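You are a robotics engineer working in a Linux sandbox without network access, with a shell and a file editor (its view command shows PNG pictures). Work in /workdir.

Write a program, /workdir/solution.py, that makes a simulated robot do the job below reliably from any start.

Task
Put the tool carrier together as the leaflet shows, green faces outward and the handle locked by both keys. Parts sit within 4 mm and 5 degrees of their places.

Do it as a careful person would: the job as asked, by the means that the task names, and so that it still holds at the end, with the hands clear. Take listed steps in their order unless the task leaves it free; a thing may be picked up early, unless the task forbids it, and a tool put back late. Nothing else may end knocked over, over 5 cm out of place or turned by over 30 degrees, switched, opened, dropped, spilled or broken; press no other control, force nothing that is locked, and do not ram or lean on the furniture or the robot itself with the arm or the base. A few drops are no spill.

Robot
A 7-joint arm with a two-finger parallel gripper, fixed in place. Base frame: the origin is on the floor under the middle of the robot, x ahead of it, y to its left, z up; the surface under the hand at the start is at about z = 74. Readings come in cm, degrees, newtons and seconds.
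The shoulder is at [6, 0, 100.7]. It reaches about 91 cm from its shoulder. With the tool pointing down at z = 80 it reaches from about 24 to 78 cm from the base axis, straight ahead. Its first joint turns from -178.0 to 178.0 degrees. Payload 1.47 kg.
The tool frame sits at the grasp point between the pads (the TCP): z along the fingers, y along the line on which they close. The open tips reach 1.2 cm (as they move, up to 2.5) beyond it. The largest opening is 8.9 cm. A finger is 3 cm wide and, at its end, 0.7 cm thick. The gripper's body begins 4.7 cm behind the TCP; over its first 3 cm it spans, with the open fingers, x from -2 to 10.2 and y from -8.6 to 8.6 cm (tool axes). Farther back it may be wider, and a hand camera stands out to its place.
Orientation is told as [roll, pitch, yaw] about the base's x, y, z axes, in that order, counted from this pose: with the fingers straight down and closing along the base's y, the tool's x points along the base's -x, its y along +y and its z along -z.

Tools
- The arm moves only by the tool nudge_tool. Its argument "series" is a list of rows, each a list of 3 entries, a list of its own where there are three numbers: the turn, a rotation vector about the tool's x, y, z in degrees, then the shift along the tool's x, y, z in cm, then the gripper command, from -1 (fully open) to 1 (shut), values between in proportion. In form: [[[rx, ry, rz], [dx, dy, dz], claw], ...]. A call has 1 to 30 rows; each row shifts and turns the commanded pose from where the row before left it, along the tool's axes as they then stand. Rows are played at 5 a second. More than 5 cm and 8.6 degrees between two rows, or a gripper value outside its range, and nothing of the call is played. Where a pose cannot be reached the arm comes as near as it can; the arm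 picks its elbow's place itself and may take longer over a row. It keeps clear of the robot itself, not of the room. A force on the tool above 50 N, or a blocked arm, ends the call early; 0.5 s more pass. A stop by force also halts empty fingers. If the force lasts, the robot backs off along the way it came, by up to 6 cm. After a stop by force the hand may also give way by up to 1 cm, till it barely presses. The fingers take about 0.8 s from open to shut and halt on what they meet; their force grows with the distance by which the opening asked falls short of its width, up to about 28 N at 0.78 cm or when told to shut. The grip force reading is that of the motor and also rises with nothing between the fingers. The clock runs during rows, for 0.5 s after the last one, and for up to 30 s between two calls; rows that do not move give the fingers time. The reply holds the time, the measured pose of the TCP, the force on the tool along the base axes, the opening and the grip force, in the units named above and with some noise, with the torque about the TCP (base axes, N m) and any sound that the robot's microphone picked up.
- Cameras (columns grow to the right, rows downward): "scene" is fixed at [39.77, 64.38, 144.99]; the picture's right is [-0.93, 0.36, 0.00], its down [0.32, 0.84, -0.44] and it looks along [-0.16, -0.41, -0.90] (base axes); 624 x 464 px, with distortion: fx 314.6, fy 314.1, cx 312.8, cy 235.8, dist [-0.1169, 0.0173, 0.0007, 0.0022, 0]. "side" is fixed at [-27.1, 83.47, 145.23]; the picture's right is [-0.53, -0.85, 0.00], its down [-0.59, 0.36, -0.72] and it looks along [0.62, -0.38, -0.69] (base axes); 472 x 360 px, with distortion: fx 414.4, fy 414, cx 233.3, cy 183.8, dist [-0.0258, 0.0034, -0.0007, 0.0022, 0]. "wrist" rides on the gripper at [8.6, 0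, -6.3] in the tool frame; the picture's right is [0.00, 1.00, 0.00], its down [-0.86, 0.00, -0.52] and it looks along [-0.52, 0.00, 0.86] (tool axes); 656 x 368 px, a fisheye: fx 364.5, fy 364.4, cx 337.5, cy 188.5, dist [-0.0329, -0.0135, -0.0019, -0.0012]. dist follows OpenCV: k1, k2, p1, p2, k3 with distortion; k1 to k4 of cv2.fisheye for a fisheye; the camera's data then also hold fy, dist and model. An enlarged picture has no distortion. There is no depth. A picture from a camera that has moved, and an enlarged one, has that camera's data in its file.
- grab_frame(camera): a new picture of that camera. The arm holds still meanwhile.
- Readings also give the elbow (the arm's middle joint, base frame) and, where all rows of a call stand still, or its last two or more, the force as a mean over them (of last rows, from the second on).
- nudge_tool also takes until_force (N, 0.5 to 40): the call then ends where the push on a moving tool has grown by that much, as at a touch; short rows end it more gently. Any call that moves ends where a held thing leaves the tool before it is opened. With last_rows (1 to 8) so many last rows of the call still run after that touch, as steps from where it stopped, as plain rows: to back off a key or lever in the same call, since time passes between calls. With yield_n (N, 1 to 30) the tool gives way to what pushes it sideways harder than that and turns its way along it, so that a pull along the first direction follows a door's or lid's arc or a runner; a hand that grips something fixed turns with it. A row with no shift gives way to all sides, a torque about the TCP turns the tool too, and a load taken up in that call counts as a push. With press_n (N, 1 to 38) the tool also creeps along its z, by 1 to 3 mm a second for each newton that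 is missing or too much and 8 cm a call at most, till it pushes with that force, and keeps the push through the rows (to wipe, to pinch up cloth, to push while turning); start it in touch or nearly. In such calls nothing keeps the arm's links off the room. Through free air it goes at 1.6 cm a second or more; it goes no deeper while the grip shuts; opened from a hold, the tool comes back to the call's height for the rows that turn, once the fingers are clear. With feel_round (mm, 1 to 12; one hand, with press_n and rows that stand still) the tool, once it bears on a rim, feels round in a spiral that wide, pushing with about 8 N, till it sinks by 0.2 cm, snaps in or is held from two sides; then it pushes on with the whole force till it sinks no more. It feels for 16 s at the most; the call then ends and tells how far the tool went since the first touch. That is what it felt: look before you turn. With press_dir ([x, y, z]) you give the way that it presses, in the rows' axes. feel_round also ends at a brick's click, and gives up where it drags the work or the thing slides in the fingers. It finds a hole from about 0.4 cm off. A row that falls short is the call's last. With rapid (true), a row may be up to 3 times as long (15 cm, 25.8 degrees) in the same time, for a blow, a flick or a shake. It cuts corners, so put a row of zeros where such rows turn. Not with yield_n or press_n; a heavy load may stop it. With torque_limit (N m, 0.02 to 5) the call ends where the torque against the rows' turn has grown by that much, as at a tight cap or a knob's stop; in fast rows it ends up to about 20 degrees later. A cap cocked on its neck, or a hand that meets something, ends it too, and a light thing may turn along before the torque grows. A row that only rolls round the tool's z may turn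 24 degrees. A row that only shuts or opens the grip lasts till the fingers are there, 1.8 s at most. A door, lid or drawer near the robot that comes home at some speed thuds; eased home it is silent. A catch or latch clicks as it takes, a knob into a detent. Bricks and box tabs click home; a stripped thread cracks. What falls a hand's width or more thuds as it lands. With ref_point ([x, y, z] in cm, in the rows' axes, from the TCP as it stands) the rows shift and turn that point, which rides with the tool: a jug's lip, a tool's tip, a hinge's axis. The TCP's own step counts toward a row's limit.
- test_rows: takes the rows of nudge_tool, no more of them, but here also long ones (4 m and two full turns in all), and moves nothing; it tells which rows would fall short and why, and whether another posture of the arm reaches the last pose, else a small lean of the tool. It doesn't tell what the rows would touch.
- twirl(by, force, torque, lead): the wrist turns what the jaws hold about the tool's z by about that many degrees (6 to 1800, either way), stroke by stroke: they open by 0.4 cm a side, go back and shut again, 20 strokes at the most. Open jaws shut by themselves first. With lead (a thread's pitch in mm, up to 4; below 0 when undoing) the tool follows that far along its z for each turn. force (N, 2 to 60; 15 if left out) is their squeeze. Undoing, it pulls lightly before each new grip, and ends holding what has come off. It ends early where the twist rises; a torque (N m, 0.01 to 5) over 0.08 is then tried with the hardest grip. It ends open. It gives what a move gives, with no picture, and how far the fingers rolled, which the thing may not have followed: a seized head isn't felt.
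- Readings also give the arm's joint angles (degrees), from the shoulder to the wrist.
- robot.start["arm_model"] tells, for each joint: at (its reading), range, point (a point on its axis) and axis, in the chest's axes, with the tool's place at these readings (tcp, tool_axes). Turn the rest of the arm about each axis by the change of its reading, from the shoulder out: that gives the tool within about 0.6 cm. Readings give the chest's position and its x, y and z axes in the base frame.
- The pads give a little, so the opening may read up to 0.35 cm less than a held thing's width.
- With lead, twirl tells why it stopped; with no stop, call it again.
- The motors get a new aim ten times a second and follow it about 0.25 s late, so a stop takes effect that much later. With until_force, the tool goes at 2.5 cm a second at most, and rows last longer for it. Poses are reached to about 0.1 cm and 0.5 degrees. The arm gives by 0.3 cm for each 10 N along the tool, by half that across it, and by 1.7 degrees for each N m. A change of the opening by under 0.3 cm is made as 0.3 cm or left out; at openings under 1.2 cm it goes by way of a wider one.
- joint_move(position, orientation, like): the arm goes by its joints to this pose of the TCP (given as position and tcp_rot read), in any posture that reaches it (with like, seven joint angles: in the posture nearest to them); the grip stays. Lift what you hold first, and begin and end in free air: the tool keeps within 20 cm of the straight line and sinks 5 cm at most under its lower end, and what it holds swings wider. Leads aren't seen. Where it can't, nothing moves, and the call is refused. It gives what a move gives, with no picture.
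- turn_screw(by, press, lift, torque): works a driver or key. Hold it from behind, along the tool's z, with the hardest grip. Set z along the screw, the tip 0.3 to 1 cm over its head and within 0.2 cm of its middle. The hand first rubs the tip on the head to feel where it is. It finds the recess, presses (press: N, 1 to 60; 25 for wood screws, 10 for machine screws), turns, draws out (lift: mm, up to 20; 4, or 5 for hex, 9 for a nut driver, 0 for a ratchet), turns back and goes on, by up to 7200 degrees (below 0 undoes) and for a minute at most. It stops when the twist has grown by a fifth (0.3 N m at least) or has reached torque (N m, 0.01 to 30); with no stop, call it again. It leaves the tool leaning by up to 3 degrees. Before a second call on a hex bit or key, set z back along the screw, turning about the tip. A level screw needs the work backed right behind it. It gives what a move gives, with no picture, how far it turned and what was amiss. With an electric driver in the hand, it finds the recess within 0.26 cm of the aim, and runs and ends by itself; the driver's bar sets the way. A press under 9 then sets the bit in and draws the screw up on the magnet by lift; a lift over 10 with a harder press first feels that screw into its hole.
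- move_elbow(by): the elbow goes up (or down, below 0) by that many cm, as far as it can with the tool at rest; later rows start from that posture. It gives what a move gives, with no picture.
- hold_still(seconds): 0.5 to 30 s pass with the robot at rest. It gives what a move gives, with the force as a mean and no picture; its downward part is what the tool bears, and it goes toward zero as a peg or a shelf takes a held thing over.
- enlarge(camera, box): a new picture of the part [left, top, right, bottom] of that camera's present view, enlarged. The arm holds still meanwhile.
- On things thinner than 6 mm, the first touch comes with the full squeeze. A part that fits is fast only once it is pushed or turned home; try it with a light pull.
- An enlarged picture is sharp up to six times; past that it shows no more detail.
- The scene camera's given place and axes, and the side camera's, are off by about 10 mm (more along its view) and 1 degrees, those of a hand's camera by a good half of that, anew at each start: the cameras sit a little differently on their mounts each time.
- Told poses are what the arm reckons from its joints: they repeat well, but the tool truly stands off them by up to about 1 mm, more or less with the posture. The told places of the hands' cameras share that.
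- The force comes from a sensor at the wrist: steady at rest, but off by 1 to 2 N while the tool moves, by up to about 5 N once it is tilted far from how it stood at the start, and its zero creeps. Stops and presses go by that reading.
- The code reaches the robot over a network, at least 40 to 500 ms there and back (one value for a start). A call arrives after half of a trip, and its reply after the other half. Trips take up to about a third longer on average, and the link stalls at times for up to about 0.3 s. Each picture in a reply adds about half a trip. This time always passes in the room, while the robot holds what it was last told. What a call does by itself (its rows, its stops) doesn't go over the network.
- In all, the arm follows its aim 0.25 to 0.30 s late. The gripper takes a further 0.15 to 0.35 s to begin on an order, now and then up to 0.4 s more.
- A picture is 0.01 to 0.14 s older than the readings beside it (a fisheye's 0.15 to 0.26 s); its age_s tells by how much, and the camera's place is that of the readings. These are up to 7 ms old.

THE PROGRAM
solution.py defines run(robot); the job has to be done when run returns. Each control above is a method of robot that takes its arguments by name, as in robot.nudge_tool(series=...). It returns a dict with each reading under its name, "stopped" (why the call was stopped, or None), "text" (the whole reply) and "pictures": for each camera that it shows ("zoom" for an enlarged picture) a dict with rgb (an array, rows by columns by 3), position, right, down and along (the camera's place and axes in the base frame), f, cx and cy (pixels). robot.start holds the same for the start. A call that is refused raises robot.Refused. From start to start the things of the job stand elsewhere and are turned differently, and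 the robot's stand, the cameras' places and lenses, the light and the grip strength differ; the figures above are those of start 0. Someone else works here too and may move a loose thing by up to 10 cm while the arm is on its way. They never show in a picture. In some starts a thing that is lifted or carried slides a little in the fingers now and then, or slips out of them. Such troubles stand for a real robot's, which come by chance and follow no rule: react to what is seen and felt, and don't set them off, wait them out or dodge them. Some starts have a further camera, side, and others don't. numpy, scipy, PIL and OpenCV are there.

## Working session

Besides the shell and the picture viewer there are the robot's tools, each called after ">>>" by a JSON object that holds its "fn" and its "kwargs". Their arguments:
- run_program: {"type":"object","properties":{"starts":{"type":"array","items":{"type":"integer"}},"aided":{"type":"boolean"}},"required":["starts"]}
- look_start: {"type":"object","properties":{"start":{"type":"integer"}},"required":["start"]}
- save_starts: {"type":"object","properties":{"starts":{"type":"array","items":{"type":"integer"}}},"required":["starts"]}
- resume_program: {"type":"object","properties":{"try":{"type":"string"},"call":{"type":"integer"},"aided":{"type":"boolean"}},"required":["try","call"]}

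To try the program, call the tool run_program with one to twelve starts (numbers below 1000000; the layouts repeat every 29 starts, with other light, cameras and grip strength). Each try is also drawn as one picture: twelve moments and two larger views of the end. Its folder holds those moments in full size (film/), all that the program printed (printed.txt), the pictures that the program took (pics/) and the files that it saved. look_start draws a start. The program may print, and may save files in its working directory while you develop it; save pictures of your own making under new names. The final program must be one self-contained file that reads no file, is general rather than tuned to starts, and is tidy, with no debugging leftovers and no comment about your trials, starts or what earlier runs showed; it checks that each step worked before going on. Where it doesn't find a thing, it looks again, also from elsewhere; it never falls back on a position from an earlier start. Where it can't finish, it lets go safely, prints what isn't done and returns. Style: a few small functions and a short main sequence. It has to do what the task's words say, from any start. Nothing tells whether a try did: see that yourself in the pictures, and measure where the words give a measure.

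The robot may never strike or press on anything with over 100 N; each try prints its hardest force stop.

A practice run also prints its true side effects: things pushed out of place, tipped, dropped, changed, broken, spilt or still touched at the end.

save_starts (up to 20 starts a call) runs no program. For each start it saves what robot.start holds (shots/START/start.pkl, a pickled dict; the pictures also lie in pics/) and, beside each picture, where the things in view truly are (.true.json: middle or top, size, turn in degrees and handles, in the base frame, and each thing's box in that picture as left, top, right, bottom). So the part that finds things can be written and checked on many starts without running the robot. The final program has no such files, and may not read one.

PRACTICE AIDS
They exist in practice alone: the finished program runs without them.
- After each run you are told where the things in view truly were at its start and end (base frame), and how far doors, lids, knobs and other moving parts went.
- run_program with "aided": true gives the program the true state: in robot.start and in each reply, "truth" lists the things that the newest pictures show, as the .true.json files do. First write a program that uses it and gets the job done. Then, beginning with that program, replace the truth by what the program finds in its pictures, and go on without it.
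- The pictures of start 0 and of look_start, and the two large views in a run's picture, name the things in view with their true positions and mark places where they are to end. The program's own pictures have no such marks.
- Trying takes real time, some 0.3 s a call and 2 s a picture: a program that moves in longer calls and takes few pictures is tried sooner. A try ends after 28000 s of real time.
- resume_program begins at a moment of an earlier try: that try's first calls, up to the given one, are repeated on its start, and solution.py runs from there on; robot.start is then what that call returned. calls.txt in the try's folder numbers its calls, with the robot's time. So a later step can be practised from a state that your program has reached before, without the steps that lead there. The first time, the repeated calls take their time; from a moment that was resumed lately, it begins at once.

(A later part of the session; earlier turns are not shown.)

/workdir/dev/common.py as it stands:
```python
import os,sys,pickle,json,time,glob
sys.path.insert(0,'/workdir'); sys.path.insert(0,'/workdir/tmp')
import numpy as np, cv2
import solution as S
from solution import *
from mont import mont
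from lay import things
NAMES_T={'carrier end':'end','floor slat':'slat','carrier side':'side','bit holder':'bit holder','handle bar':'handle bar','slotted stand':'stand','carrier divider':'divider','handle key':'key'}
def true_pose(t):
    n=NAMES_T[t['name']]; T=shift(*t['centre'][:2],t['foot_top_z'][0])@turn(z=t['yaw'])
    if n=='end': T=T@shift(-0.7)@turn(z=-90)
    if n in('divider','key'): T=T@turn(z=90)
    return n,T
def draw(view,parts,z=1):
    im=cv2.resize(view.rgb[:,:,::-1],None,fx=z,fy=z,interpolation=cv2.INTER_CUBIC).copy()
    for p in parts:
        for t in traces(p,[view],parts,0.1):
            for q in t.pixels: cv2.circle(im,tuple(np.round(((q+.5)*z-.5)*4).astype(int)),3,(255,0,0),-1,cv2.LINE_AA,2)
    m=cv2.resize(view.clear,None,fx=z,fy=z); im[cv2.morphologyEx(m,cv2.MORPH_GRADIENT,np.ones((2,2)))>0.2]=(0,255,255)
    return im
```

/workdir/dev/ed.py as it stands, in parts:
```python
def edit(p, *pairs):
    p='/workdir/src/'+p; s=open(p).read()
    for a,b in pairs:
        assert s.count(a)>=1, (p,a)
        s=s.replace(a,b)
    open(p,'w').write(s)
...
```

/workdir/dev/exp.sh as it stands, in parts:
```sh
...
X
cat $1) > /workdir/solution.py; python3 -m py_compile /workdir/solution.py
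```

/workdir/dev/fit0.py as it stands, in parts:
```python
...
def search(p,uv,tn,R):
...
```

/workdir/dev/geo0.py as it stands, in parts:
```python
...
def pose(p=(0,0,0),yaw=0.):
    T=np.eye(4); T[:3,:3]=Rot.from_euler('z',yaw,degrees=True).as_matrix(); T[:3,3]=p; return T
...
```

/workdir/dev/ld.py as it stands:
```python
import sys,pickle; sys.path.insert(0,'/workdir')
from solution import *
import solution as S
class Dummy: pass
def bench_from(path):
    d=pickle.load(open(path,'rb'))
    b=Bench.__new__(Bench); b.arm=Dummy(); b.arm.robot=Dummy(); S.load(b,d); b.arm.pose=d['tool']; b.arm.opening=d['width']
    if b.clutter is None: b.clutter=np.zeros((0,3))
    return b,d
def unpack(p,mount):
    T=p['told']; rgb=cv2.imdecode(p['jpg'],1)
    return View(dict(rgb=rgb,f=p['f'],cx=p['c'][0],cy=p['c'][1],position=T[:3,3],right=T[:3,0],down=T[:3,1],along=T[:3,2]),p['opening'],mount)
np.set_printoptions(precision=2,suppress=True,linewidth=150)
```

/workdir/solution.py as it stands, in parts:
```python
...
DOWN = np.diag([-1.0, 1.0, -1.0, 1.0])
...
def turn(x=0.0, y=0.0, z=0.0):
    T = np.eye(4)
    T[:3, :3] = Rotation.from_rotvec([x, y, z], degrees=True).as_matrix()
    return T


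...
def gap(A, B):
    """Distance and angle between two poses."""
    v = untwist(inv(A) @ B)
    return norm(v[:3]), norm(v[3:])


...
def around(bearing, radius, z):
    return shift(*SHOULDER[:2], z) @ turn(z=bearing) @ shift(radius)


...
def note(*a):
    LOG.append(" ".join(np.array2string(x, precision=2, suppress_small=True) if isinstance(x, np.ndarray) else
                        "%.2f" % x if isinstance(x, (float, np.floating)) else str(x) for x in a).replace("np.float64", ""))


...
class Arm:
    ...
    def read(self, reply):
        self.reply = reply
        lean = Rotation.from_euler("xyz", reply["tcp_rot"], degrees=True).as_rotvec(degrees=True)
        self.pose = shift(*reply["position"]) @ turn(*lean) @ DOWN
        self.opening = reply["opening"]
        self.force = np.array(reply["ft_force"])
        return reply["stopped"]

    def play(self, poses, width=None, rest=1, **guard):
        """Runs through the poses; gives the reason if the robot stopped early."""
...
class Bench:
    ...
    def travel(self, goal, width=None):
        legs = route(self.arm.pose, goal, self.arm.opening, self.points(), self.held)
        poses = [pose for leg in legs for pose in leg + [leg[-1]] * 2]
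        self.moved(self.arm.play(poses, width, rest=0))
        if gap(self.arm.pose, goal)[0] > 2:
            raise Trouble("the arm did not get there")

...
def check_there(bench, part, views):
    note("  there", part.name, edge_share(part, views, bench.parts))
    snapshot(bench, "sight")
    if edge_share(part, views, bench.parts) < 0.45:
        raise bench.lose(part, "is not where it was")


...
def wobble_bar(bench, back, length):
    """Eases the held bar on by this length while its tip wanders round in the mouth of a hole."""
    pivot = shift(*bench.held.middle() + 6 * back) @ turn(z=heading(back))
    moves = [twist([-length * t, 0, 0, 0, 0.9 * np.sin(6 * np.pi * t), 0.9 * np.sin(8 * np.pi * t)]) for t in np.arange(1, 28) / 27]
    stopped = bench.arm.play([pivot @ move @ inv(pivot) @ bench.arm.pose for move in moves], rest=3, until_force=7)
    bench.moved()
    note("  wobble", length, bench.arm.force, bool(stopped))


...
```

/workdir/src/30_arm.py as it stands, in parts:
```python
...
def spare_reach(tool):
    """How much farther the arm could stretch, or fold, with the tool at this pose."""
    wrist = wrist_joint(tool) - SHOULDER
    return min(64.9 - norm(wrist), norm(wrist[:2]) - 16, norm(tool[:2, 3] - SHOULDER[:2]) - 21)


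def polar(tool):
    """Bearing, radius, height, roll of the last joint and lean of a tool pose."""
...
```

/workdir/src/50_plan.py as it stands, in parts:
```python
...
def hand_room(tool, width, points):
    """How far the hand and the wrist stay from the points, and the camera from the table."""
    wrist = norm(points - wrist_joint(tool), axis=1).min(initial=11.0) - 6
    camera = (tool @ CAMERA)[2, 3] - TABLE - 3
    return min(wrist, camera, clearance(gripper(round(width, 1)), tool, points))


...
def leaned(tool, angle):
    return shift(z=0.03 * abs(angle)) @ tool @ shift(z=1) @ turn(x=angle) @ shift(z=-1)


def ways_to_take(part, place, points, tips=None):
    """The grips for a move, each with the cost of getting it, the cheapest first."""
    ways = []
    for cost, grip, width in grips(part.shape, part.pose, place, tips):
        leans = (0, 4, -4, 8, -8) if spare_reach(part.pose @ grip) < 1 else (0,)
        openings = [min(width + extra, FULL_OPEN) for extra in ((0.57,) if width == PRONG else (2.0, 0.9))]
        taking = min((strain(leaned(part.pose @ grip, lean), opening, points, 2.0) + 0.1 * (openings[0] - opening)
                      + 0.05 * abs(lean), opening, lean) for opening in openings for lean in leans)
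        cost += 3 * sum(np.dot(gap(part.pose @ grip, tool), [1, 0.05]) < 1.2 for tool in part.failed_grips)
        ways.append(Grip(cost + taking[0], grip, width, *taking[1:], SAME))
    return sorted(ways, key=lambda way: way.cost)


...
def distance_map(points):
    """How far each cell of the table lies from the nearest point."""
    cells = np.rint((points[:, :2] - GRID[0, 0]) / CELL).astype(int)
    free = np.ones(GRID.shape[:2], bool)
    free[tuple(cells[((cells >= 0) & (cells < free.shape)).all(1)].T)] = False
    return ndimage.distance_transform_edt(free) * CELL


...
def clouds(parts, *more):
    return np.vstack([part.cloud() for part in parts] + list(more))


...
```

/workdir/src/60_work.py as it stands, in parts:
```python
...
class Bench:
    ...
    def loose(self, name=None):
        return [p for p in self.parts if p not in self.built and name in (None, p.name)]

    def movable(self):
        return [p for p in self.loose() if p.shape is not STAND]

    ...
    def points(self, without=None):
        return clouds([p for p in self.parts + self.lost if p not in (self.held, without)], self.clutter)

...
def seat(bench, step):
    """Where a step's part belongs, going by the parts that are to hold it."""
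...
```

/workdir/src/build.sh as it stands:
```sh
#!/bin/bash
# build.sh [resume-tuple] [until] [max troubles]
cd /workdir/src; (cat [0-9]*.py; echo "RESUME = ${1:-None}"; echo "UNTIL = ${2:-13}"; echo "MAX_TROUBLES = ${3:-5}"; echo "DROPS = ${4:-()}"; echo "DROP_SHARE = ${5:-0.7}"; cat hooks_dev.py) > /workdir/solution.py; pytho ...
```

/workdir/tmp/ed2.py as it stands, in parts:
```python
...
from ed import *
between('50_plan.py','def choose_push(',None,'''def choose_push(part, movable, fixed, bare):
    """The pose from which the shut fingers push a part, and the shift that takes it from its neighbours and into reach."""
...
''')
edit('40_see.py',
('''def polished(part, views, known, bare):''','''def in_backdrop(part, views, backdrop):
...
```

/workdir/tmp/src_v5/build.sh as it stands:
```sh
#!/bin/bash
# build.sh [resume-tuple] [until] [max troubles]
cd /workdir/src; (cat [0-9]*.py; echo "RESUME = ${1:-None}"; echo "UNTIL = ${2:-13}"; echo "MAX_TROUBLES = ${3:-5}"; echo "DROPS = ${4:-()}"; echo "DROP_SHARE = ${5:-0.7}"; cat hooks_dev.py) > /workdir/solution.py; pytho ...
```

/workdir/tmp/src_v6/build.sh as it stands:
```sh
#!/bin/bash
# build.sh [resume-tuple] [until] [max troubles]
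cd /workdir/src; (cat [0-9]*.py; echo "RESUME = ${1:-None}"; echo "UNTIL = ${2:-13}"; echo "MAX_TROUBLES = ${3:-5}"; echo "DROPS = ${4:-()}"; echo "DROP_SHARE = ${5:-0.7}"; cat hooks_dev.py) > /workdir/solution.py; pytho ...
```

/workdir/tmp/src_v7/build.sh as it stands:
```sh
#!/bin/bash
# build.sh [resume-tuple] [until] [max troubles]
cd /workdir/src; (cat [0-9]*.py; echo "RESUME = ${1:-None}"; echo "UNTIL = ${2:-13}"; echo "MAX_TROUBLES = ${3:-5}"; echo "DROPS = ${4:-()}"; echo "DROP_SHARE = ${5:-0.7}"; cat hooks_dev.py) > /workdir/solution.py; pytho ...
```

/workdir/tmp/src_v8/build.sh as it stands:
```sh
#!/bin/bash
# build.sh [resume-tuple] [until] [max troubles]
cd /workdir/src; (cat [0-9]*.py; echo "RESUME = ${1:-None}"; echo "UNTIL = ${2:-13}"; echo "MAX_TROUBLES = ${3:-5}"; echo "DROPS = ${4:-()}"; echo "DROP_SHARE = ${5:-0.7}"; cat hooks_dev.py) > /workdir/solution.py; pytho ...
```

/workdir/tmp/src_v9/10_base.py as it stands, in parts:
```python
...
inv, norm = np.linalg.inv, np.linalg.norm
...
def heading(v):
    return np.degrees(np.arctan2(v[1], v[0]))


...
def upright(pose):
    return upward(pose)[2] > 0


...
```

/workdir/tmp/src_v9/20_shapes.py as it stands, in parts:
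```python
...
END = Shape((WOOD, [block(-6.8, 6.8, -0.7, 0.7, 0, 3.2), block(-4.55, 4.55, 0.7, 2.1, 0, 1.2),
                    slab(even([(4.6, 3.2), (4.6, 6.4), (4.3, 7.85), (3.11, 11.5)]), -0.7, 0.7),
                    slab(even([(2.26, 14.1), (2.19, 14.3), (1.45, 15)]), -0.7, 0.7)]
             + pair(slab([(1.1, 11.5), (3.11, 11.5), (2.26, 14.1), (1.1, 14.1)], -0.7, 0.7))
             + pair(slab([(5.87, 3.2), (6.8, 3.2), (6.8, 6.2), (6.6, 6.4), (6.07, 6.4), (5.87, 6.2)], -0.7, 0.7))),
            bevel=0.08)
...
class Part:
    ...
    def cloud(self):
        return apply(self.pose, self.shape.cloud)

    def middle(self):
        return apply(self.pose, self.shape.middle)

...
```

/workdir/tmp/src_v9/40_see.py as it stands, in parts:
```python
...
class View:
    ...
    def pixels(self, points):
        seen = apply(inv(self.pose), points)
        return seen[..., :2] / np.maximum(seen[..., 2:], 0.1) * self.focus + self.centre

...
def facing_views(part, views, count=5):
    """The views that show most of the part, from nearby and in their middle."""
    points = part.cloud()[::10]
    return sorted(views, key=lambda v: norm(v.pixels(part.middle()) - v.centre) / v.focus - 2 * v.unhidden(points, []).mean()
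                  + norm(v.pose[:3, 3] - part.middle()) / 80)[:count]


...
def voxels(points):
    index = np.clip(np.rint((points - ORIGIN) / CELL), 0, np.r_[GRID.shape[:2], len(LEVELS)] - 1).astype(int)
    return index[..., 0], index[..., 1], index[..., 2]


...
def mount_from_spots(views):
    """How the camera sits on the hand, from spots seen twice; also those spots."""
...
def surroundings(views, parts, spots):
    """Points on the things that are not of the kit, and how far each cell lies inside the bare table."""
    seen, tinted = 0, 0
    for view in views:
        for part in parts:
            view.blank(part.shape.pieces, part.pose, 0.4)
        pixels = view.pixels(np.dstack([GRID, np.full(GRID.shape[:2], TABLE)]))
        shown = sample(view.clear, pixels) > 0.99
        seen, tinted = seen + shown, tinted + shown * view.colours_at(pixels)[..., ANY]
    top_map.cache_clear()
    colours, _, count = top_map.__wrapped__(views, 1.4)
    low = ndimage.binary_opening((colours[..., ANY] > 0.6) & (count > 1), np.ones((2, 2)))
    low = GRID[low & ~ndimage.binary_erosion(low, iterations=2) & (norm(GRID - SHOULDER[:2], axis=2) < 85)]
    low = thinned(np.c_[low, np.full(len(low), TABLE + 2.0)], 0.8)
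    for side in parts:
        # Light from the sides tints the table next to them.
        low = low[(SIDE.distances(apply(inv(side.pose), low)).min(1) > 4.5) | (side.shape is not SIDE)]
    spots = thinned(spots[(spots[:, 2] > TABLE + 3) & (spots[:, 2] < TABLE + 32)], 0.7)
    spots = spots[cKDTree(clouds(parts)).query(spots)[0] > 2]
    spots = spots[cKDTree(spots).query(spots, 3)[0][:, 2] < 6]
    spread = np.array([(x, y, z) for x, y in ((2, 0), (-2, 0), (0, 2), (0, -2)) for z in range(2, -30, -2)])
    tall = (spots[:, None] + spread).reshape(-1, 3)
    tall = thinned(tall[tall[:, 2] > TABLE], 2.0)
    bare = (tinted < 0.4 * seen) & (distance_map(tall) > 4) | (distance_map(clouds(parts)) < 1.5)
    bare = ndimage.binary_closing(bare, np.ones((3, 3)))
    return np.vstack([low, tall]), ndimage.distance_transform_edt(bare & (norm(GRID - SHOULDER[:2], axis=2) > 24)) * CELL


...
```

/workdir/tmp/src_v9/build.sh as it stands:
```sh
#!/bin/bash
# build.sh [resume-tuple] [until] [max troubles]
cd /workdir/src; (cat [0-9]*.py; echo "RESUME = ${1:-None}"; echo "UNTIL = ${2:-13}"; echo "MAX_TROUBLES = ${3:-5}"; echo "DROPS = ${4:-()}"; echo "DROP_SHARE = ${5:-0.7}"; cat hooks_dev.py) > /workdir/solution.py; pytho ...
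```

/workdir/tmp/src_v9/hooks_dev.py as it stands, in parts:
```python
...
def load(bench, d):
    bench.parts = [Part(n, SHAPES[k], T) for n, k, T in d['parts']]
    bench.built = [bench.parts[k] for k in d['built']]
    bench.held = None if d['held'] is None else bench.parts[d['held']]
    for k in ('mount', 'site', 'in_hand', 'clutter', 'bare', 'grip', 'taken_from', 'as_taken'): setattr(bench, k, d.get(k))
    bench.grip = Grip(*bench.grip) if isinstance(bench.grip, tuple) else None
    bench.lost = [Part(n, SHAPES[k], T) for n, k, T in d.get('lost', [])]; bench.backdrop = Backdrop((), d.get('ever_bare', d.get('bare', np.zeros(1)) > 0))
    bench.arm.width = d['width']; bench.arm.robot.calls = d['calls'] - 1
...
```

```bash
cd /workdir; bash src/build.sh; cd dev; python3 - <<'E'
from ld import *
b,d=bench_from('/workdir/runs/048_start18/state1.pkl')
for p in b.parts: print(p.name,p.middle(),heading(p.pose[:,0]).round(), p in b.built)
e=b.loose('end')[0]
place=seat(b,1)
for w in ways_to_take(e,place,b.points(e))[:20]:
    t=e.pose@w.pose
    print(round(w.cost,2),polar(t),round(spare_reach(t),1),round(hand_room(t,w.opening,b.points(e)),2),round(hand_room(t,w.opening,b.clutter),2))
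c=b.clutter; n=c[norm(c[:,:2]-e.middle()[:2],axis=1)<12]; print(len(n), n[n[:,2]>80][:40])
E
```

```text
side [21.55 60.16 77.19] -149.0 False
side [21.63 51.54 77.19] 44.0 False
end [56.85 11.66 81.51] 2.0 True
end [70.4  29.58 81.49] 132.0 False
stand [28.79 36.96 74.94] -66.0 False
divider [25.64 38.16 76.39] -66.0 False
divider [30.03 40.11 76.39] -66.0 False
key [29.19 30.13 77.29] -66.0 False
key [33.58 32.06 77.29] -65.0 False
slat [44.44 38.63 74.7 ] -15.0 False
slat [54.71 42.   74.7 ] 144.0 False
slat [40.34 19.52 74.7 ] 130.0 False
handle bar [15.27 62.99 75.08] 47.0 False
bit holder [41.62 26.85 74.79] 121.0 False
11.44 [ 26.09  71.09  87.93 -74.34 -38.52 -10.8 ] 3.7 -0.51 -0.51
11.44 [ 25.81  71.19  87.96 -74.06 -28.85  -8.24] 3.1 -0.51 -0.51
11.47 [ 25.5   71.3   87.9  -73.75 -19.2   -5.6 ] 2.3 -0.51 -0.51
11.47 [ 25.5   71.3   87.9  106.25 -19.2   -5.6 ] 2.3 -0.51 -0.51
11.51 [ 25.17  71.42  87.75 -73.42  -9.59  -2.85] 1.2 -0.51 -0.51
11.51 [ 25.17  71.42  87.75 106.58  -9.59  -2.85] 1.2 -0.51 -0.51
11.79 [ 24.84  71.54  87.52 106.91  -0.     0.  ] -0.1 -0.51 -0.51
11.79 [ 24.84  71.54  87.52 -73.09  -0.     0.  ] -0.1 -0.51 -0.51
11.9 [ 24.5   71.67  87.75 -72.75   9.55   2.97] -1.6 -0.64 -0.64
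11.9 [ 24.5   71.67  87.75 107.25   9.55   2.97] -1.6 -0.64 -0.64
20.08 [ 24.18  71.8   87.9  107.57  19.06   6.04] -3.3 -0.68 -0.68
20.08 [ 24.18  71.8   87.9  -72.43  19.06   6.04] -3.3 -0.68 -0.68
20.12 [ 23.87  71.92  87.96 107.88  28.55   9.21] -5.0 -0.68 -0.68
20.16 [ 23.6   72.03  87.93 108.15  38.01  12.46] -6.8 -0.68 -0.68
123 [[70.19 33.72 80.4 ]
 [70.19 33.72 82.4 ]
 [70.19 33.72 84.4 ]
 [70.19 33.72 86.4 ]
 [70.19 33.72 88.4 ]
 [72.19 31.72 80.4 ]
 [72.19 31.72 82.4 ]
 [72.19 31.72 84.4 ]
 [72.19 31.72 86.4 ]
 [72.19 31.72 88.4 ]
 [72.14 31.14 91.17]
 [72.1  32.06 81.99]
 [72.1  32.06 83.99]
 [72.1  32.06 85.99]
 [72.1  32.06 87.99]
 [72.1  32.06 89.99]
 [72.1  32.06 91.99]
 [72.19 35.72 80.4 ]
 [72.19 35.72 82.4 ]
 [72.19 35.72 84.4 ]
 [72.19 35.72 86.4 ]
 [72.19 35.72 88.4 ]
 [74.14 29.14 81.17]
 [74.14 29.14 83.17]
 [74.14 29.14 85.17]
 [74.14 29.14 87.17]
 [74.14 29.14 89.17]
 [74.14 29.14 91.17]
 [74.1  30.06 81.99]
 [74.1  30.06 83.99]
 [74.1  30.06 85.99]
 [74.1  30.06 87.99]
 [74.1  30.06 89.99]
 [74.1  30.06 91.99]
 [74.19 33.72 80.4 ]
 [74.19 33.72 82.4 ]
 [74.19 33.72 84.4 ]
 [74.19 33.72 86.4 ]
 [74.19 33.72 88.4 ]
 [74.14 33.14 91.17]]
```

```bash
cd /workdir; ls shots | tr '\n' ' '; ls runs/048_start18 | head -20; cd dev; cat tour.py | head -40; python3 - <<'E'
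from ld import *
d=pickle.load(open('/workdir/runs/048_start18/tour1.pkl','rb')); s=pickle.load(open('/workdir/runs/048_start18/state0.pkl','rb'))
views=tuple(unpack(v,s['mount']) for v in d['views'])
b,_=bench_from('/workdir/runs/048_start18/state0.pkl')
m,spots=mount_from_spots(views)
n=spots[(norm(spots[:,:2]-[72,31],axis=1)<9)&(spots[:,2]>77)]
dist=cKDTree(clouds(b.parts)).query(n)[0]
print(np.c_[n,dist][dist>1.5])
ims=[]
for v in sorted(views,key=lambda v:norm(v.pixels(np.array([72,31,85.]))-v.centre))[:3]:
    im=v.rgb.copy()
    for p in v.pixels(n[dist>2]): cv2.circle(im,p.astype(int),5,(255,0,0),1)
    ims.append(im)
cv2.imwrite('/workdir/tmp/a.png',np.hstack(ims)[:,:,::-1])
E
```

```text
0 1 10 11 12 13 14 15 16 17 18 19 2 20 21 22 23 24 25 26 27 28 3 4 5 6 7 8 9 calls.pkl
calls.txt
close2.pkl
close3.pkl
close4.pkl
close5.pkl
close6.pkl
close7.pkl
close8.pkl
film
film.png
log.txt
pics
printed.txt
snap001.pkl
snap002.pkl
snap003.pkl
snap004.pkl
snap005.pkl
snap006.pkl
from common import *
from snap import unpack, mkparts
def load_tour(run,k):
    d=pickle.load(open(f'/workdir/runs/{run}/tour{k}.pkl','rb'))
    views=tuple(unpack(v,d['mount']) for v in d['views'])
    tp=f'/workdir/runs/{run}/truth{k}.pkl'
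    return d,views,mkparts(d),(pickle.load(open(tp,'rb')) if os.path.exists(tp) else None)
def crop(v,spot,parts=(),r=150,z=1):
    im=draw(v,parts,z) if parts else cv2.resize(v.rgb[:,:,::-1],None,fx=z,fy=z)
    c=(v.pixels(np.array(spot,float))*z).astype(int); im=cv2.copyMakeBorder(im,r,r,r,r,0)
    c=np.clip(c,0,[im.shape[1]-2*r,im.shape[0]-2*r]); return im[c[1]:c[1]+2*r,c[0]:c[0]+2*r].copy()
def best_views(views,spot,n): return sorted(views,key=lambda v:norm(v.pixels(np.array(spot,float))-v.centre)-300*v.unhidden(np.array([spot],float),[])[0])[:n]
if __name__=='__main__':
    ims=[]
    for a in sys.argv[1:]:
        s,k,x,y=a.split(','); d,views,parts,tr=load_tour('043_start'+s,int(k)); spot=[float(x),float(y),75.5]
        ims+=[crop(v,spot) for v in best_views(views,spot,5)]
    mont(ims,5,'../tmp/m.png')
[[72.19 33.71 86.42  2.69]
 [74.1  32.05 90.01  3.18]
 [74.34 31.93 89.99  3.28]
 [74.14 31.14 89.19  2.43]
 [73.98 31.08 89.31  2.29]]
```

View /workdir/tmp/a.png

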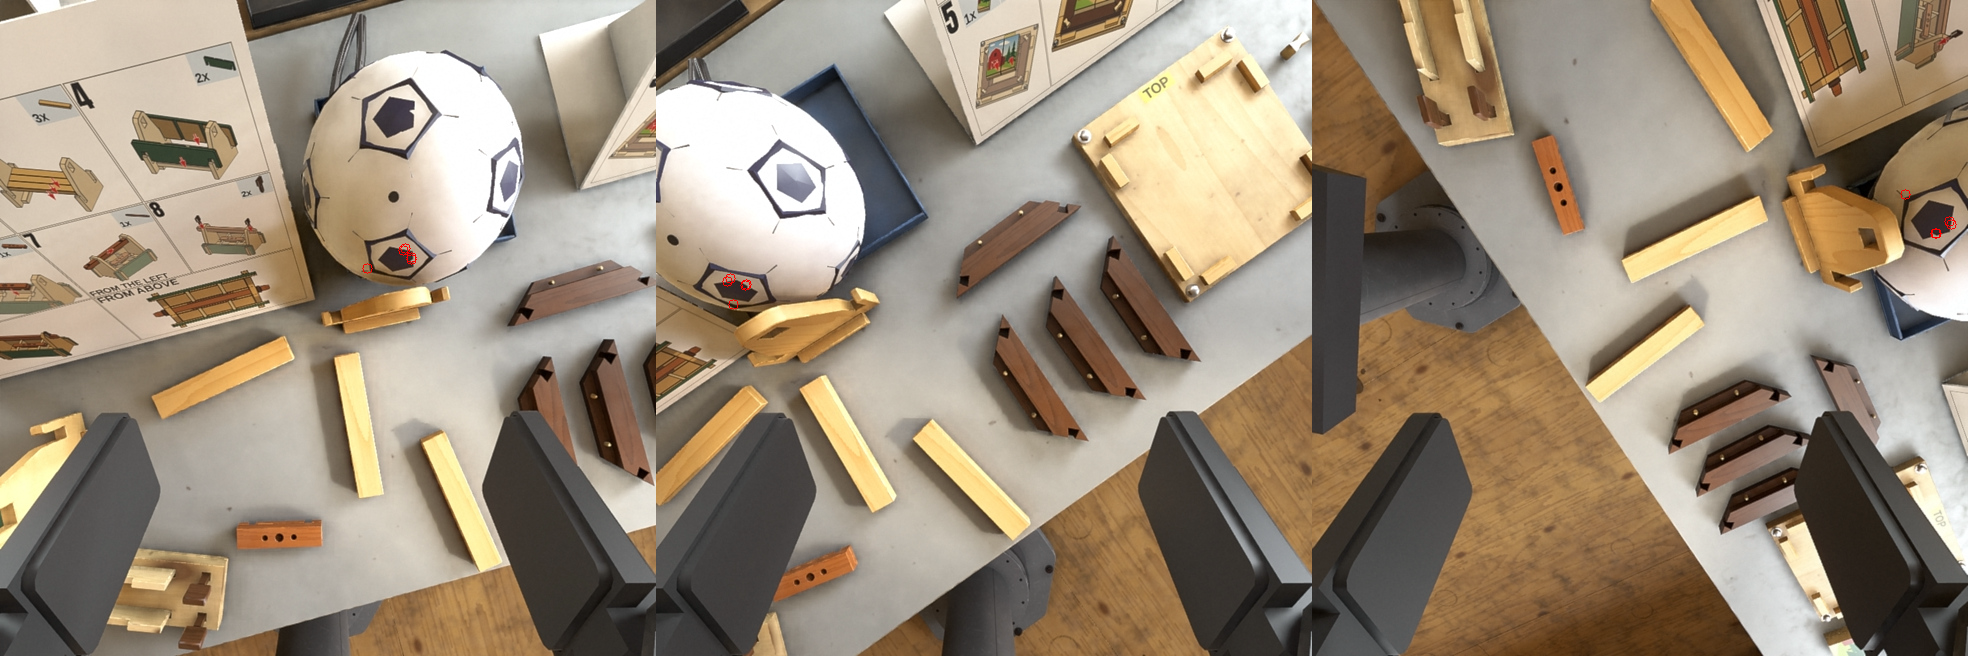

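```bash
cd /workdir/dev; cat > t_clutter.py <<'E'
from ld import *
import glob,re
seen={}
for f in sorted(glob.glob('/workdir/runs/0[2-9]*/state0.pkl')): seen.setdefault(int(re.search(r'start(\d+)',f).group(1))%29,[]).append(f)
print(sorted(seen))
for k,fs in sorted(seen.items()):
  for f in fs[-2:]:
    try: b,d=bench_from(f)
    except Exception as e: print(f,e); continue
    out=[]
    for p in b.movable():
        if not upright(p.pose): continue
        w=ways_to_take(p,p.pose,b.clutter)[0]
        if w.cost>0.7: out.append((p.name,round(w.cost,1),w.lean,round(hand_room(leaned(p.pose@w.pose,w.lean),w.opening,b.clutter),2)))
    if out: print(f.split('/')[3],out)
E
python3 t_clutter.py; grep -n "pick end" -A8 ../runs/045_start18/log.txt | cut -c1-150 | head -40
```

```text
[1, 3, 4, 5, 6, 7, 8, 9, 10, 11, 12, 13, 14, 15, 16, 17, 18, 19, 20, 21, 22, 24, 25, 26, 27]
026_start3 [('handle bar', np.float64(11.4), 0, np.float64(-0.41))]
043_start3 [('handle bar', np.float64(11.2), 0, np.float64(-0.12))]
027_start6 [('handle bar', np.float64(1.1), 0, np.float64(2.21))]
048_start6 [('handle bar', np.float64(0.9), 0, np.float64(0.25))]
028_start8 [('handle bar', np.float64(11.3), 0, np.float64(-0.35))]
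029_start8 [('handle bar', np.float64(11.3), 0, np.float64(-0.58))]
044_start9 [('handle bar', np.float64(0.9), 0, np.float64(0.52))]
045_start9 [('handle bar', np.float64(1.0), 0, np.float64(0.26))]
029_start12 [('end', np.float64(0.9), 0, np.float64(0.38)), ('handle bar', np.float64(11.5), 0, np.float64(-0.59))]
029_start14 [('handle bar', np.float64(11.3), 0, np.float64(-0.3))]
039_start15 [('handle bar', np.float64(0.8), 0, np.float64(1.33))]
045_start18 [('end', np.float64(11.5), 0, np.float64(-0.31))]
048_start18 [('end', np.float64(11.4), 0, np.float64(-0.51))]
039_start19 [('handle bar', np.float64(1.4), 0, np.float64(1.81))]
95:pick end 0.00 [ 0.    0.   13.53] [-0.  0.  1.] 3.40 0 [ 58.79  59.52  87.53 163.67  -0.02   0.  ]
96-  sight end [ 0.05 -0.01  0.    0.01  0.    0.1 ]
97-  there end 0.85 #9
98-   go [ 0.   -0.09  0.02  0.27  0.01  0.35] [ 1.1 -0.1 -0.2] 
99-  there end 0.88 #10
100-   go [-0.04 -0.   -0.01 -0.33 -0.09 -0.05] [ 1.  -0.3  0.1] 
101-  grip 1.41 1.40 [ 0.9 -0.5 -0.1]
102-   go [-0.02 -0.01 -0.02 -0.1   0.    0.  ] [ 0.7 -0.2 -1.1] 
103-   go [ 0.   -0.04 -0.   -0.    0.    0.  ] [ 0.8 -0.3 -0.3] 
--
134:pick end 1.05 [ 0.    1.28 11.6 ] [-0.09  0.99 -0.05] 8.88 0 [  56.75   67.83   76.24 -158.57   -6.15    0.82]
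135-  sight end [ 0.05  0.02  0.02  0.01  0.03 -0.  ]
136-  there end 0.79 #11
137-   go [-0.04  0.   -0.05  0.16 -0.01  0.06] [ 0.7 -0.2 -0.6] 
138-  there end 0.76 #12
139-   go [-0.02 -0.01 -0.03  0.16 -0.    0.16] [ 0.8  0.  -0.5] 
140-  grip 7.08 7.12 [ 1.  -0.5 -0.5]
141-   go [ 0.02 -0.    0.03  0.1  -0.    0.  ] [ 1.1 -0.2 -1.6] 
142-   refit end 108.47 829.60 789.34 953.40 [ -0.3    0.1   -0.85  -0.01 -15.5    0.05] TAKEN
--
153:pick end 0.18 [ 1.63  0.   13.93] [-0. -0.  1.] 3.40 0 [ 26.07  71.08  87.91 -74.4  -38.53 -10.76]
154-  sight end [0.04 0.04 0.   0.01 0.   0.06]
155-  there end 0.77 #14
156-   go [-0.03  0.07  0.08 -0.01 -0.21  0.02] [ 0.9 -0.6 -0.2] 
157-  there end 0.79 #15
158-   go [ 0.02 -0.03 -0.04 -0.01 -0.21  0.02] [ 0.9 -0.4 -0.3] 
159-  grip 1.41 1.40 [ 1.  -0.3 -0.1]
160-   go [-0.02 -0.04  0.05 -0.    0.    0.  ] [ 1.  -0.4 -1.2] 
161-   refit end 87.93 130.00 129.54 228.40 [-0.56 -0.01 -1.42  0.08 -0.34 -0.02] 
--
174:pick end 0.00 [ 0.    0.   13.53] [0. 0. 1.] 3.40 0 [ 60.01  61.04  87.53 129.58   0.     0.  ]
175-  sight end [-0.   -0.06 -0.    0.02  0.   -0.14]
176-  there end 0.84 #18
177-   go [ 0.04  0.04 -0.05 -0.12  0.   -0.05] [ 0.9 -0.3 -0.3] 
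178-  there end 0.78 #19
179-   go [ 0.02  0.04  0.05 -0.12  0.   -0.05] [ 0.6 -0.2 -0.5] 
180-  grip 1.41 1.40 [ 0.7 -0.2 -0.3]
181-   go [-0.02  0.02  0.05  0.    0.   -0.  ] [ 1.1 -0.1 -1.6] 
182-   refit end 30.62 109.60 109.80 122.60 [ 0.09 -0.01 -0.86 -0.04  0.04  0.01] TAKEN
```

```bash
cd /workdir/dev; python3 - <<'E'
from ld import *
ims=[]
for run in ['043_start3','029_start8','029_start12','029_start14']:
    d=pickle.load(open(f'/workdir/runs/{run}/tour1.pkl','rb')); b,s=bench_from(f'/workdir/runs/{run}/state0.pkl')
    views=tuple(unpack(v,s['mount']) for v in d['views'])
    p=b.loose('handle bar')[0]; c=b.clutter; n=c[cKDTree(p.cloud()).query(c)[0]<4]
    print(run,p.middle(),len(n),np.unique(n[:,2].round()))
    for v in facing_views(p,views,2):
        im=v.rgb.copy()
        for q in v.pixels(n): cv2.circle(im,q.astype(int),2,(0,0,255),-1)
        c0=v.pixels(p.middle()).astype(int); im=cv2.copyMakeBorder(im,200,200,200,200,0)
        ims.append(im[c0[1]:c0[1]+400,c0[0]:c0[0]+400])
cv2.imwrite('/workdir/tmp/a.png',np.vstack([np.hstack(ims[0::2]),np.hstack(ims[1::2])])[:,:,::-1])
E
```

```text
043_start3 [47.96 35.41 75.13] 18 [76.]
029_start8 [10.08 76.74 75.1 ] 80 [76.]
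029_start12 [14.39 70.52 75.09] 37 [76.]
029_start14 [16.79 66.16 75.09] 59 [76.]
```

View /workdir/tmp/a.png

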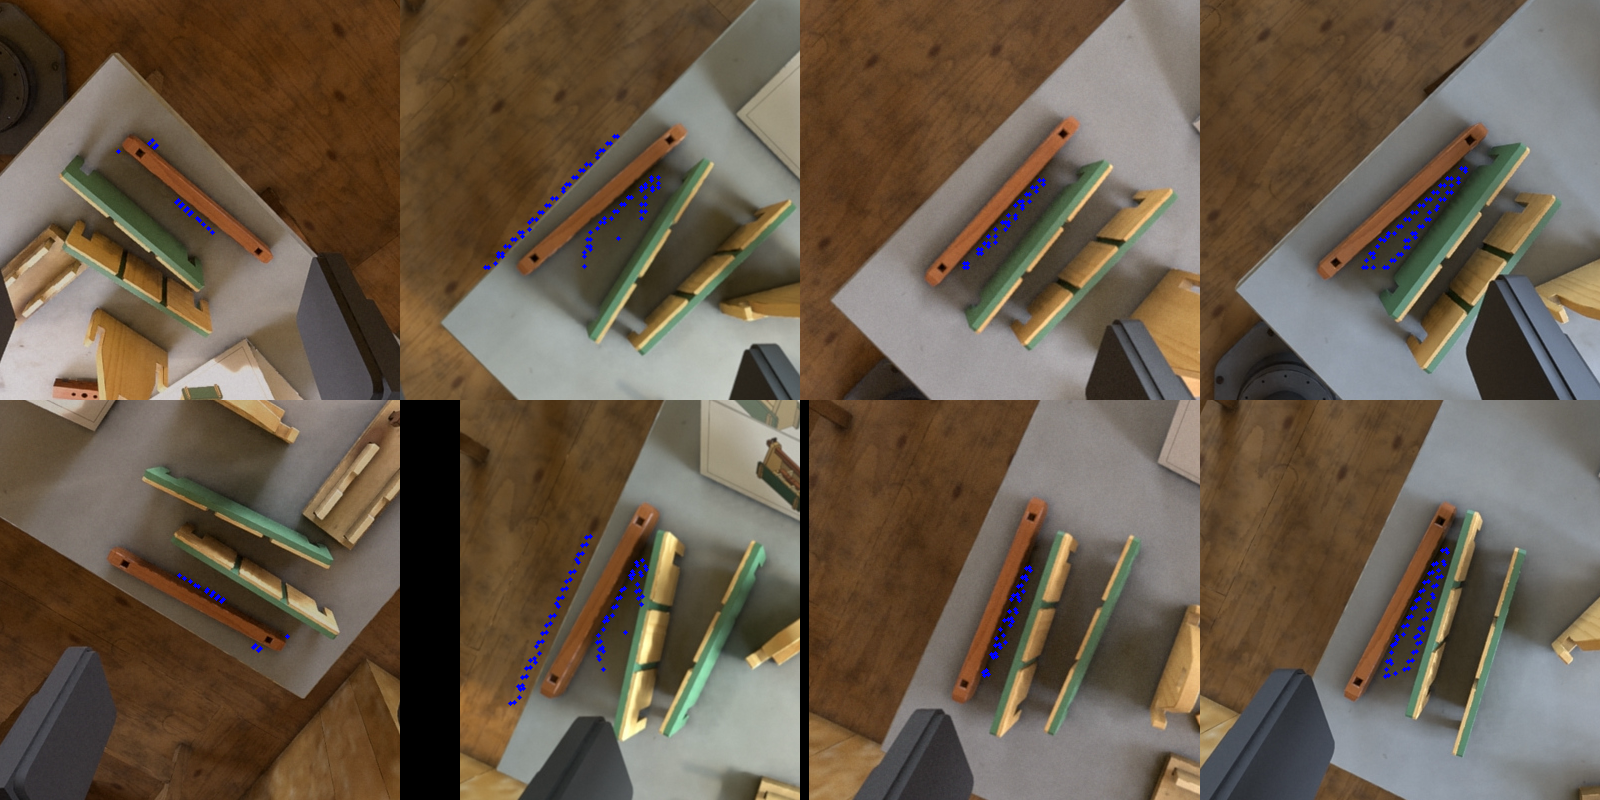

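```bash
cd /workdir/dev; python3 - <<'E'
from ed import *
edit('40_see.py',('''    bare = (tinted < 0.4 * seen) & (distance_map(tall) > 4) | (distance_map(clouds(parts)) < 1.5)
''','''    apart = distance_map(clouds(parts))
    bare = (tinted < 0.4 * seen) & (distance_map(tall) > 4) | (apart < 1.5)
'''),('''    return np.vstack([low, tall]), ndimage''','''    clutter = np.vstack([low[apart[voxels(low)[:2]] > 1.8], tall[apart[voxels(tall)[:2]] > 3.2], spots])
    return clutter, ndimage'''))
edit('50_plan.py',('''        leans = (0, 4, -4, 8, -8) if spare_reach(part.pose @ grip) < 1 else (0,)
''','''        leans = (0, 4, -4, 8, -8) if spare_reach(part.pose @ grip) < 1 or part.shape is END else (0,)
'''))
E
cd ..; bash src/build.sh; cd dev; cat > t_clutter.py <<'E'
from ld import *
import glob,re,os
seen={}
for f in sorted(glob.glob('/workdir/runs/0[2-9]*/state0.pkl')):
    if os.path.exists(f.replace('state0','tour1')): seen.setdefault(int(re.search(r'start(\d+)',f).group(1))%29,[]).append(f)
for k,fs in sorted(seen.items())[int(sys.argv[1])::2]:
  for f in fs[-2:]:
    b,d=bench_from(f)
    views=tuple(unpack(v,d['mount']) for v in pickle.load(open(f.replace('state0','tour1'),'rb'))['views'])
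    m,spots=mount_from_spots(views)
    b.clutter,b.bare=surroundings(views,b.parts,spots)
    out=[]
    for p in b.movable():
        if not upright(p.pose): continue
        w=ways_to_take(p,p.pose,b.clutter)[0]
        if w.cost>0.7: out.append((p.name,round(float(w.cost),1),w.lean,w.opening,round(float(hand_room(leaned(p.pose@w.pose,w.lean),w.opening,b.clutter)),2)))
    print(f.split('/')[3],out,flush=True)
E
export OMP_NUM_THREADS=1; (python3 t_clutter.py 0 > ../tmp/c0 2>&1 & python3 t_clutter.py 1 > ../tmp/c1 2>&1; wait); cat ../tmp/c0 ../tmp/c1 | grep -v '\[\]'; cat ../tmp/c0 ../tmp/c1 | wc -l
```

```text
028_start8 [('handle bar', 11.2, 0, 2.7, -0.09)]
029_start8 [('handle bar', 11.2, 0, 2.7, -0.11)]
048_start18 [('end', 0.9, 0, 2.3, 0.73)]
044_start9 [('handle bar', 0.9, 0, 2.7, 0.52)]
045_start9 [('handle bar', 1.0, 0, 2.7, 0.26)]
039_start15 [('handle bar', 0.8, 0, 2.7, 1.33)]
43
```

```bash
cd /workdir/dev; python3 - <<'E'
from ed import *
edit('40_see.py',('voxels(low)[:2]] > 1.8','voxels(low)[:2]] > 2.4'))
E
cat > strip.py <<'E'
"""Makes the final program from the sources: no notes, no development lines."""
import ast,glob,re,sys
src=''.join(open(f).read() for f in sorted(glob.glob('/workdir/src/[0-9]*.py')) if '15_note' not in f)
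lines=src.split('\n'); drop=set()
for node in ast.walk(ast.parse(src)):
    if isinstance(node,ast.Expr) and isinstance(node.value,ast.Call) and getattr(node.value.func,'id','') in ('note','snapshot'):
        drop|=set(range(node.lineno-1,node.end_lineno))
out='\n'.join(l for k,l in enumerate(lines) if k not in drop and not l.endswith('# dev'))
out=re.sub(r'\n( +)(\w+) = (.*)\n\1return \2\n',r'\n\1return \3\n',out)
out=out.replace('    stopped = bench.arm.play([pivot','    bench.arm.play([pivot').rstrip()+'\n'
open(sys.argv[1] if sys.argv[1:] else '/workdir/solution.py','w').write(out); compile(out,'s','exec')
print(out.count('\n'),'lines; longest',max(map(len,out.split('\n'))))
E
cat > ../tmp/e_unwind.py <<'E'
def experiment(bench):
    import glob
    arm = bench.arm
    f = min(glob.glob('/workdir/runs/048_start*/stateT*.pkl'), key=lambda f: sum(gap(pickle.load(open(f, 'rb'))['tool'], arm.pose)))
    note(f); load(bench, pickle.load(open(f, 'rb')))
    note('at', arm.reply['joint angles'], arm.pose[:3, 3])
    try:
        bench.travel(around(40, 50, 100) @ turn(z=180) @ DOWN)
    except Trouble as t: note('TROUBLE', t)
    note('end', arm.reply['joint angles'], arm.pose[:3, 3], arm.opening)
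E
bash exp.sh /workdir/tmp/e_unwind.py; grep "state T" ../runs/048_start20/log.txt ../runs/048_start18/log.txt; ls ../runs | tail -3
```

```text
../runs/048_start20/log.txt:== state T1 call 256 time 571.00 cpu 27
../runs/048_start20/log.txt:== state T2 call 377 time 862.70 cpu 55
../runs/048_start20/log.txt:== state T3 call 439 time 1037.40 cpu 93
../runs/048_start20/log.txt:== state T4 call 503 time 1218.10 cpu 129
../runs/048_start20/log.txt:== state T5 call 568 time 1400.60 cpu 163
../runs/048_start20/log.txt:== state T6 call 712 time 1748.20 cpu 221
../runs/048_start20/log.txt:== state T7 call 814 time 2000.70 cpu 264
../runs/048_start20/log.txt:== state T8 call 826 time 2025.00 cpu 265
../runs/048_start20/log.txt:== state T9 call 830 time 2029.90 cpu 265
../runs/048_start20/log.txt:== state T10 call 834 time 2034.80 cpu 265
../runs/048_start20/log.txt:== state T11 call 838 time 2039.70 cpu 265
../runs/048_start20/log.txt:== state T12 call 842 time 2044.80 cpu 265
../runs/048_start20/log.txt:== state T13 call 846 time 2049.60 cpu 265
../runs/048_start20/log.txt:== state T14 call 850 time 2054.70 cpu 265
../runs/048_start18/log.txt:== state T1 call 95 time 221.10 cpu 20
../runs/048_start18/log.txt:== state T2 call 143 time 328.10 cpu 27
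../runs/048_start18/log.txt:== state T3 call 234 time 522.30 cpu 34
../runs/048_start18/log.txt:== state T4 call 415 time 936.10 cpu 50
../runs/048_start18/log.txt:== state T5 call 570 time 1305.20 cpu 113
../runs/048_start18/log.txt:== state T6 call 650 time 1476.30 cpu 125
../runs/048_start18/log.txt:== state T7 call 719 time 1659.20 cpu 163
../runs/048_start18/log.txt:== state T8 call 822 time 1910.40 cpu 201
../runs/048_start18/log.txt:== state T9 call 826 time 1917.00 cpu 201
../runs/048_start18/log.txt:== state T10 call 830 time 1920.60 cpu 201
../runs/048_start18/log.txt:== state T11 call 834 time 1924.20 cpu 201
../runs/048_start18/log.txt:== state T12 call 838 time 1927.80 cpu 201
../runs/048_start18/log.txt:== state T13 call 842 time 1931.30 cpu 201
../runs/048_start18/log.txt:== state T14 call 846 time 1934.90 cpu 201
048_start18
048_start20
048_start6
```

```bash
cd /workdir; bash src/build.sh "('048_start*','T*')" 13 6
```

```text
(no output)
```

>>> {"fn": "resume_program", "kwargs": {"try": "048_start20", "call": 826, "aided": true}}

```text
start 20: the program ran to its end; ended at 2328 s after 142 calls; force stops 0; side effects: none; picture: runs/049_start20/film.png
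truly, at the start (base frame, cm): carrier end middle [41.2, 54.0, 81.5], turned -42.0 degrees; carrier end middle [69.0, 31.6, 81.5], turned -119.0 degrees; floor slat middle [52.1, 21.9, 74.7], turned 66.0 degrees; floor slat middle [56.8, 45.1, 74.7], turned -4.0 degrees; floor slat middle [64.1, 14.5, 74.7], turned 34.0 degrees; carrier side middle [25.0, 58.8, 77.2], turned 37.0 degrees; carrier divider middle [29.8, 38.5, 76.4], turned 37.0 degrees; handle key middle [35.1, 31.5, 77.3], turned 37.0 degrees; carrier side middle [19.3, 63.5, 77.2], turned -137.0 degrees; carrier divider middle [33.6, 41.4, 76.4], turned 37.0 degrees; handle key middle [38.9, 34.4, 77.3], turned 37.0 degrees; bit holder middle [46.4, 31.5, 74.8], turned 57.0 degrees; handle bar middle [27.8, 52.5, 75.1], turned 48.0 degrees
truly, at the end (base frame, cm): carrier end middle [57.0, 41.3, 81.5], turned 147.0 degrees; carrier end middle [42.6, 50.8, 81.5], turned -33.0 degrees; floor slat middle [49.8, 46.0, 75.9], turned 147.0 degrees; floor slat middle [48.1, 43.5, 75.9], turned -33.0 degrees; floor slat middle [51.4, 48.6, 75.9], turned -33.0 degrees; carrier side middle [47.0, 41.7, 77.2], turned -33.0 degrees; carrier divider middle [52.7, 44.2, 78.5], turned 147.0 degrees; handle key middle [58.7, 40.3, 87.5], turned 147.0 degrees; carrier side middle [52.7, 50.4, 77.2], turned 147.0 degrees; carrier divider middle [47.0, 47.9, 78.5], turned 147.0 degrees; handle key middle [41.1, 51.7, 87.5], turned -33.0 degrees; bit holder middle [49.9, 46.1, 80.0], turned 147.0 degrees; handle bar middle [49.9, 46.0, 86.8], turned -33.0 degrees; slotted stand middle [33.1, 38.0, 74.9], turned -53.0 degrees; carrier leaflet middle [63.9, 69.9, 87.3], turned -37.0 degrees; soccer ball middle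 [83.3, 43.4, 84.2], turned -71.0 degrees
The tool carrier is together and its handle is locked.
```

>>> {"fn": "resume_program", "kwargs": {"try": "048_start18", "call": 826, "aided": true}}

```text
start 18: the program ran to its end; ended at 2222 s after 143 calls; force stops 0; side effects: none; picture: runs/050_start18/film.png
truly, at the start (base frame, cm): carrier end middle [37.3, 50.4, 81.5], turned -47.0 degrees; carrier end middle [70.4, 29.7, 81.5], turned -138.0 degrees; floor slat middle [54.7, 42.1, 74.7], turned 145.0 degrees; floor slat middle [57.7, 25.3, 74.7], turned 40.0 degrees; floor slat middle [55.9, 10.1, 74.7], turned 54.0 degrees; carrier side middle [21.6, 51.6, 77.2], turned 44.0 degrees; carrier divider middle [25.6, 38.2, 76.4], turned 24.0 degrees; handle key middle [29.2, 30.2, 77.3], turned 24.0 degrees; carrier side middle [21.5, 60.2, 77.2], turned -148.0 degrees; carrier divider middle [30.0, 40.2, 76.4], turned 24.0 degrees; handle key middle [33.6, 32.1, 77.3], turned 24.0 degrees; bit holder middle [41.6, 26.9, 74.8], turned 122.0 degrees; handle bar middle [15.2, 63.0, 75.1], turned 47.0 degrees; slotted stand middle [28.8, 37.0, 74.9], turned -66.0 degrees
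truly, at the end (base frame, cm): carrier end middle [56.4, 12.1, 81.5], turned 90.0 degrees; carrier end middle [56.4, 29.3, 81.5], turned -90.0 degrees; floor slat middle [53.4, 20.6, 75.9], turned 90.0 degrees; floor slat middle [56.4, 20.6, 75.9], turned -90.0 degrees; floor slat middle [59.4, 20.6, 75.9], turned -90.0 degrees; carrier side middle [61.6, 20.7, 77.2], turned 90.0 degrees; carrier divider middle [56.3, 24.1, 78.5], turned -90.0 degrees; handle key middle [56.4, 10.2, 87.5], turned 90.0 degrees; carrier side middle [51.1, 20.7, 77.2], turned -90.0 degrees; carrier divider middle [56.4, 17.3, 78.5], turned 90.0 degrees; handle key middle [56.3, 31.2, 87.5], turned -90.0 degrees; bit holder middle [56.4, 20.7, 80.0], turned 90.0 degrees; handle bar middle [56.4, 20.7, 86.8], turned 90.0 degrees; walnut rail middle [68.0, 5.1, 74.9], turned 44.0 degrees; soccer ball middle [81.7, 34.5, 84.2], turned -62.0 degrees; walnut rail middle [73.7, -0.6, 74.9], turned 46.0 degrees
The tool carrier is together and its handle is locked.
```

```bash
cd /workdir; grep -h "unwind\|elbow\|TROUBLE\|^pick\|parking\|push" runs/049_start20/log.txt runs/050_start18/log.txt | cut -c1-160; python3 dev/strip.py; python3 -m pyflakes solution.py 2>&1 | head; grep -n "note\|snapshot\|dev" solution.py | head
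```

```text
  unwind [-84.3, -56.5, 81.8, 31.2, -89.7, -87.9, 161.5] ((4.203855490690562), (6.0411257063259765))
   elbow [65.1, 2.0, 15.9, 103.3, -1.3, 38.2, 1.0] [ 16.09  61.3  113.03]
   elbow [-12.5, 11.7, -27.4, 92.5, 8.3, 46.1, -5.0] [ 57.81 -39.07 111.15]
   elbow [-34.2, 11.7, -25.6, 92.3, 7.8, 46.1, -4.8] [ 41.43 -54.44 111.11]
   elbow [46.8, -2.2, 13.7, 94.1, -13.5, 87.7, 88.0] [ 33.7   37.62 112.8 ]
pick handle bar 0.80 [-3.96  0.    3.22] [ 0. -0.  1.] 3.80 0 [ 73.02  59.4   77.19   0.22   0.11 -30.  ]
   elbow [33.8, 12.2, 6.4, 104.1, 24.4, 44.9, -56.2] [ 49.49  43.17 100.19]
pick key 0.92 [0.   0.   7.01] [-0. -0.  1.] 1.70 0 [47.36 42.99 81.45 80.06  0.    0.  ]
pick key 0.83 [0.   0.   7.01] [-0. -0.  1.] 2.80 0 [46.35 47.74 81.45 81.42  0.    0.01]
   elbow [34.2, 12.1, 6.2, 104.4, 24.2, 44.5, -55.9] [ 49.5   43.19 100.2 ]
  unwind [175.4, 25.2, -104.6, 126.0, 22.3, 22.0, 4.0] ((15.026529364317058), (29.142075456550113))
   elbow [76.0, -5.6, -1.6, 125.0, -34.9, 24.9, 45.5] [ 23.2   54.27 105.27]
   elbow [6.8, 10.7, -4.2, 92.2, 1.0, 45.9, -0.6] [ 70.94   3.46 111.29]
   elbow [-33.4, 12.0, -26.6, 91.9, 8.4, 46.6, -5.2] [ 41.41 -54.48 111.18]
   elbow [49.0, -2.8, 11.5, 94.9, -13.5, 87.4, 88.2] [ 33.58  37.47 112.73]
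pick handle bar 0.58 [-4.33  0.    3.18] [ 0. -0.  1.] 3.80 0 [ 74.71  59.82  77.19 -22.77 -15.48 -36.88]
   elbow [23.0, 14.1, -1.3, 92.5, -6.3, 65.4, 36.8] [ 60.93  19.58 102.28]
pick key 1.48 [0.   0.   7.01] [-0.25  0.01  0.97] 1.70 0 [  50.4    37.29   81.32 -117.24   12.53   -6.91]
pick key 0.83 [ 0.35 -0.    7.2 ] [0.04 0.27 0.96] 2.80 0 [  50.33   40.86   81.48 -116.65   -2.39  -16.36]
  unwind [-2.2, -26.4, 59.3, 153.1, 39.1, 29.8, 91.4] ((0.09795604967156174), (0.17998098053165765))
   elbow [50.1, -29.2, 2.6, 127.5, -1.7, 65.5, 119.5] [ 30.41  31.05 110.04]
   elbow [23.0, 14.0, -1.6, 92.7, -5.8, 65.2, 36.4] [ 60.94  19.54 102.26]
2003 lines; longest 160
python3.13: No module named pyflakes
```

```bash
cd /workdir; bash src/build.sh None 13 12; du -sh runs; df -h /workdir | tail -1
```

```text
8.1G	runs
/dev/vda        252G  9.8G   72G  12% /
```

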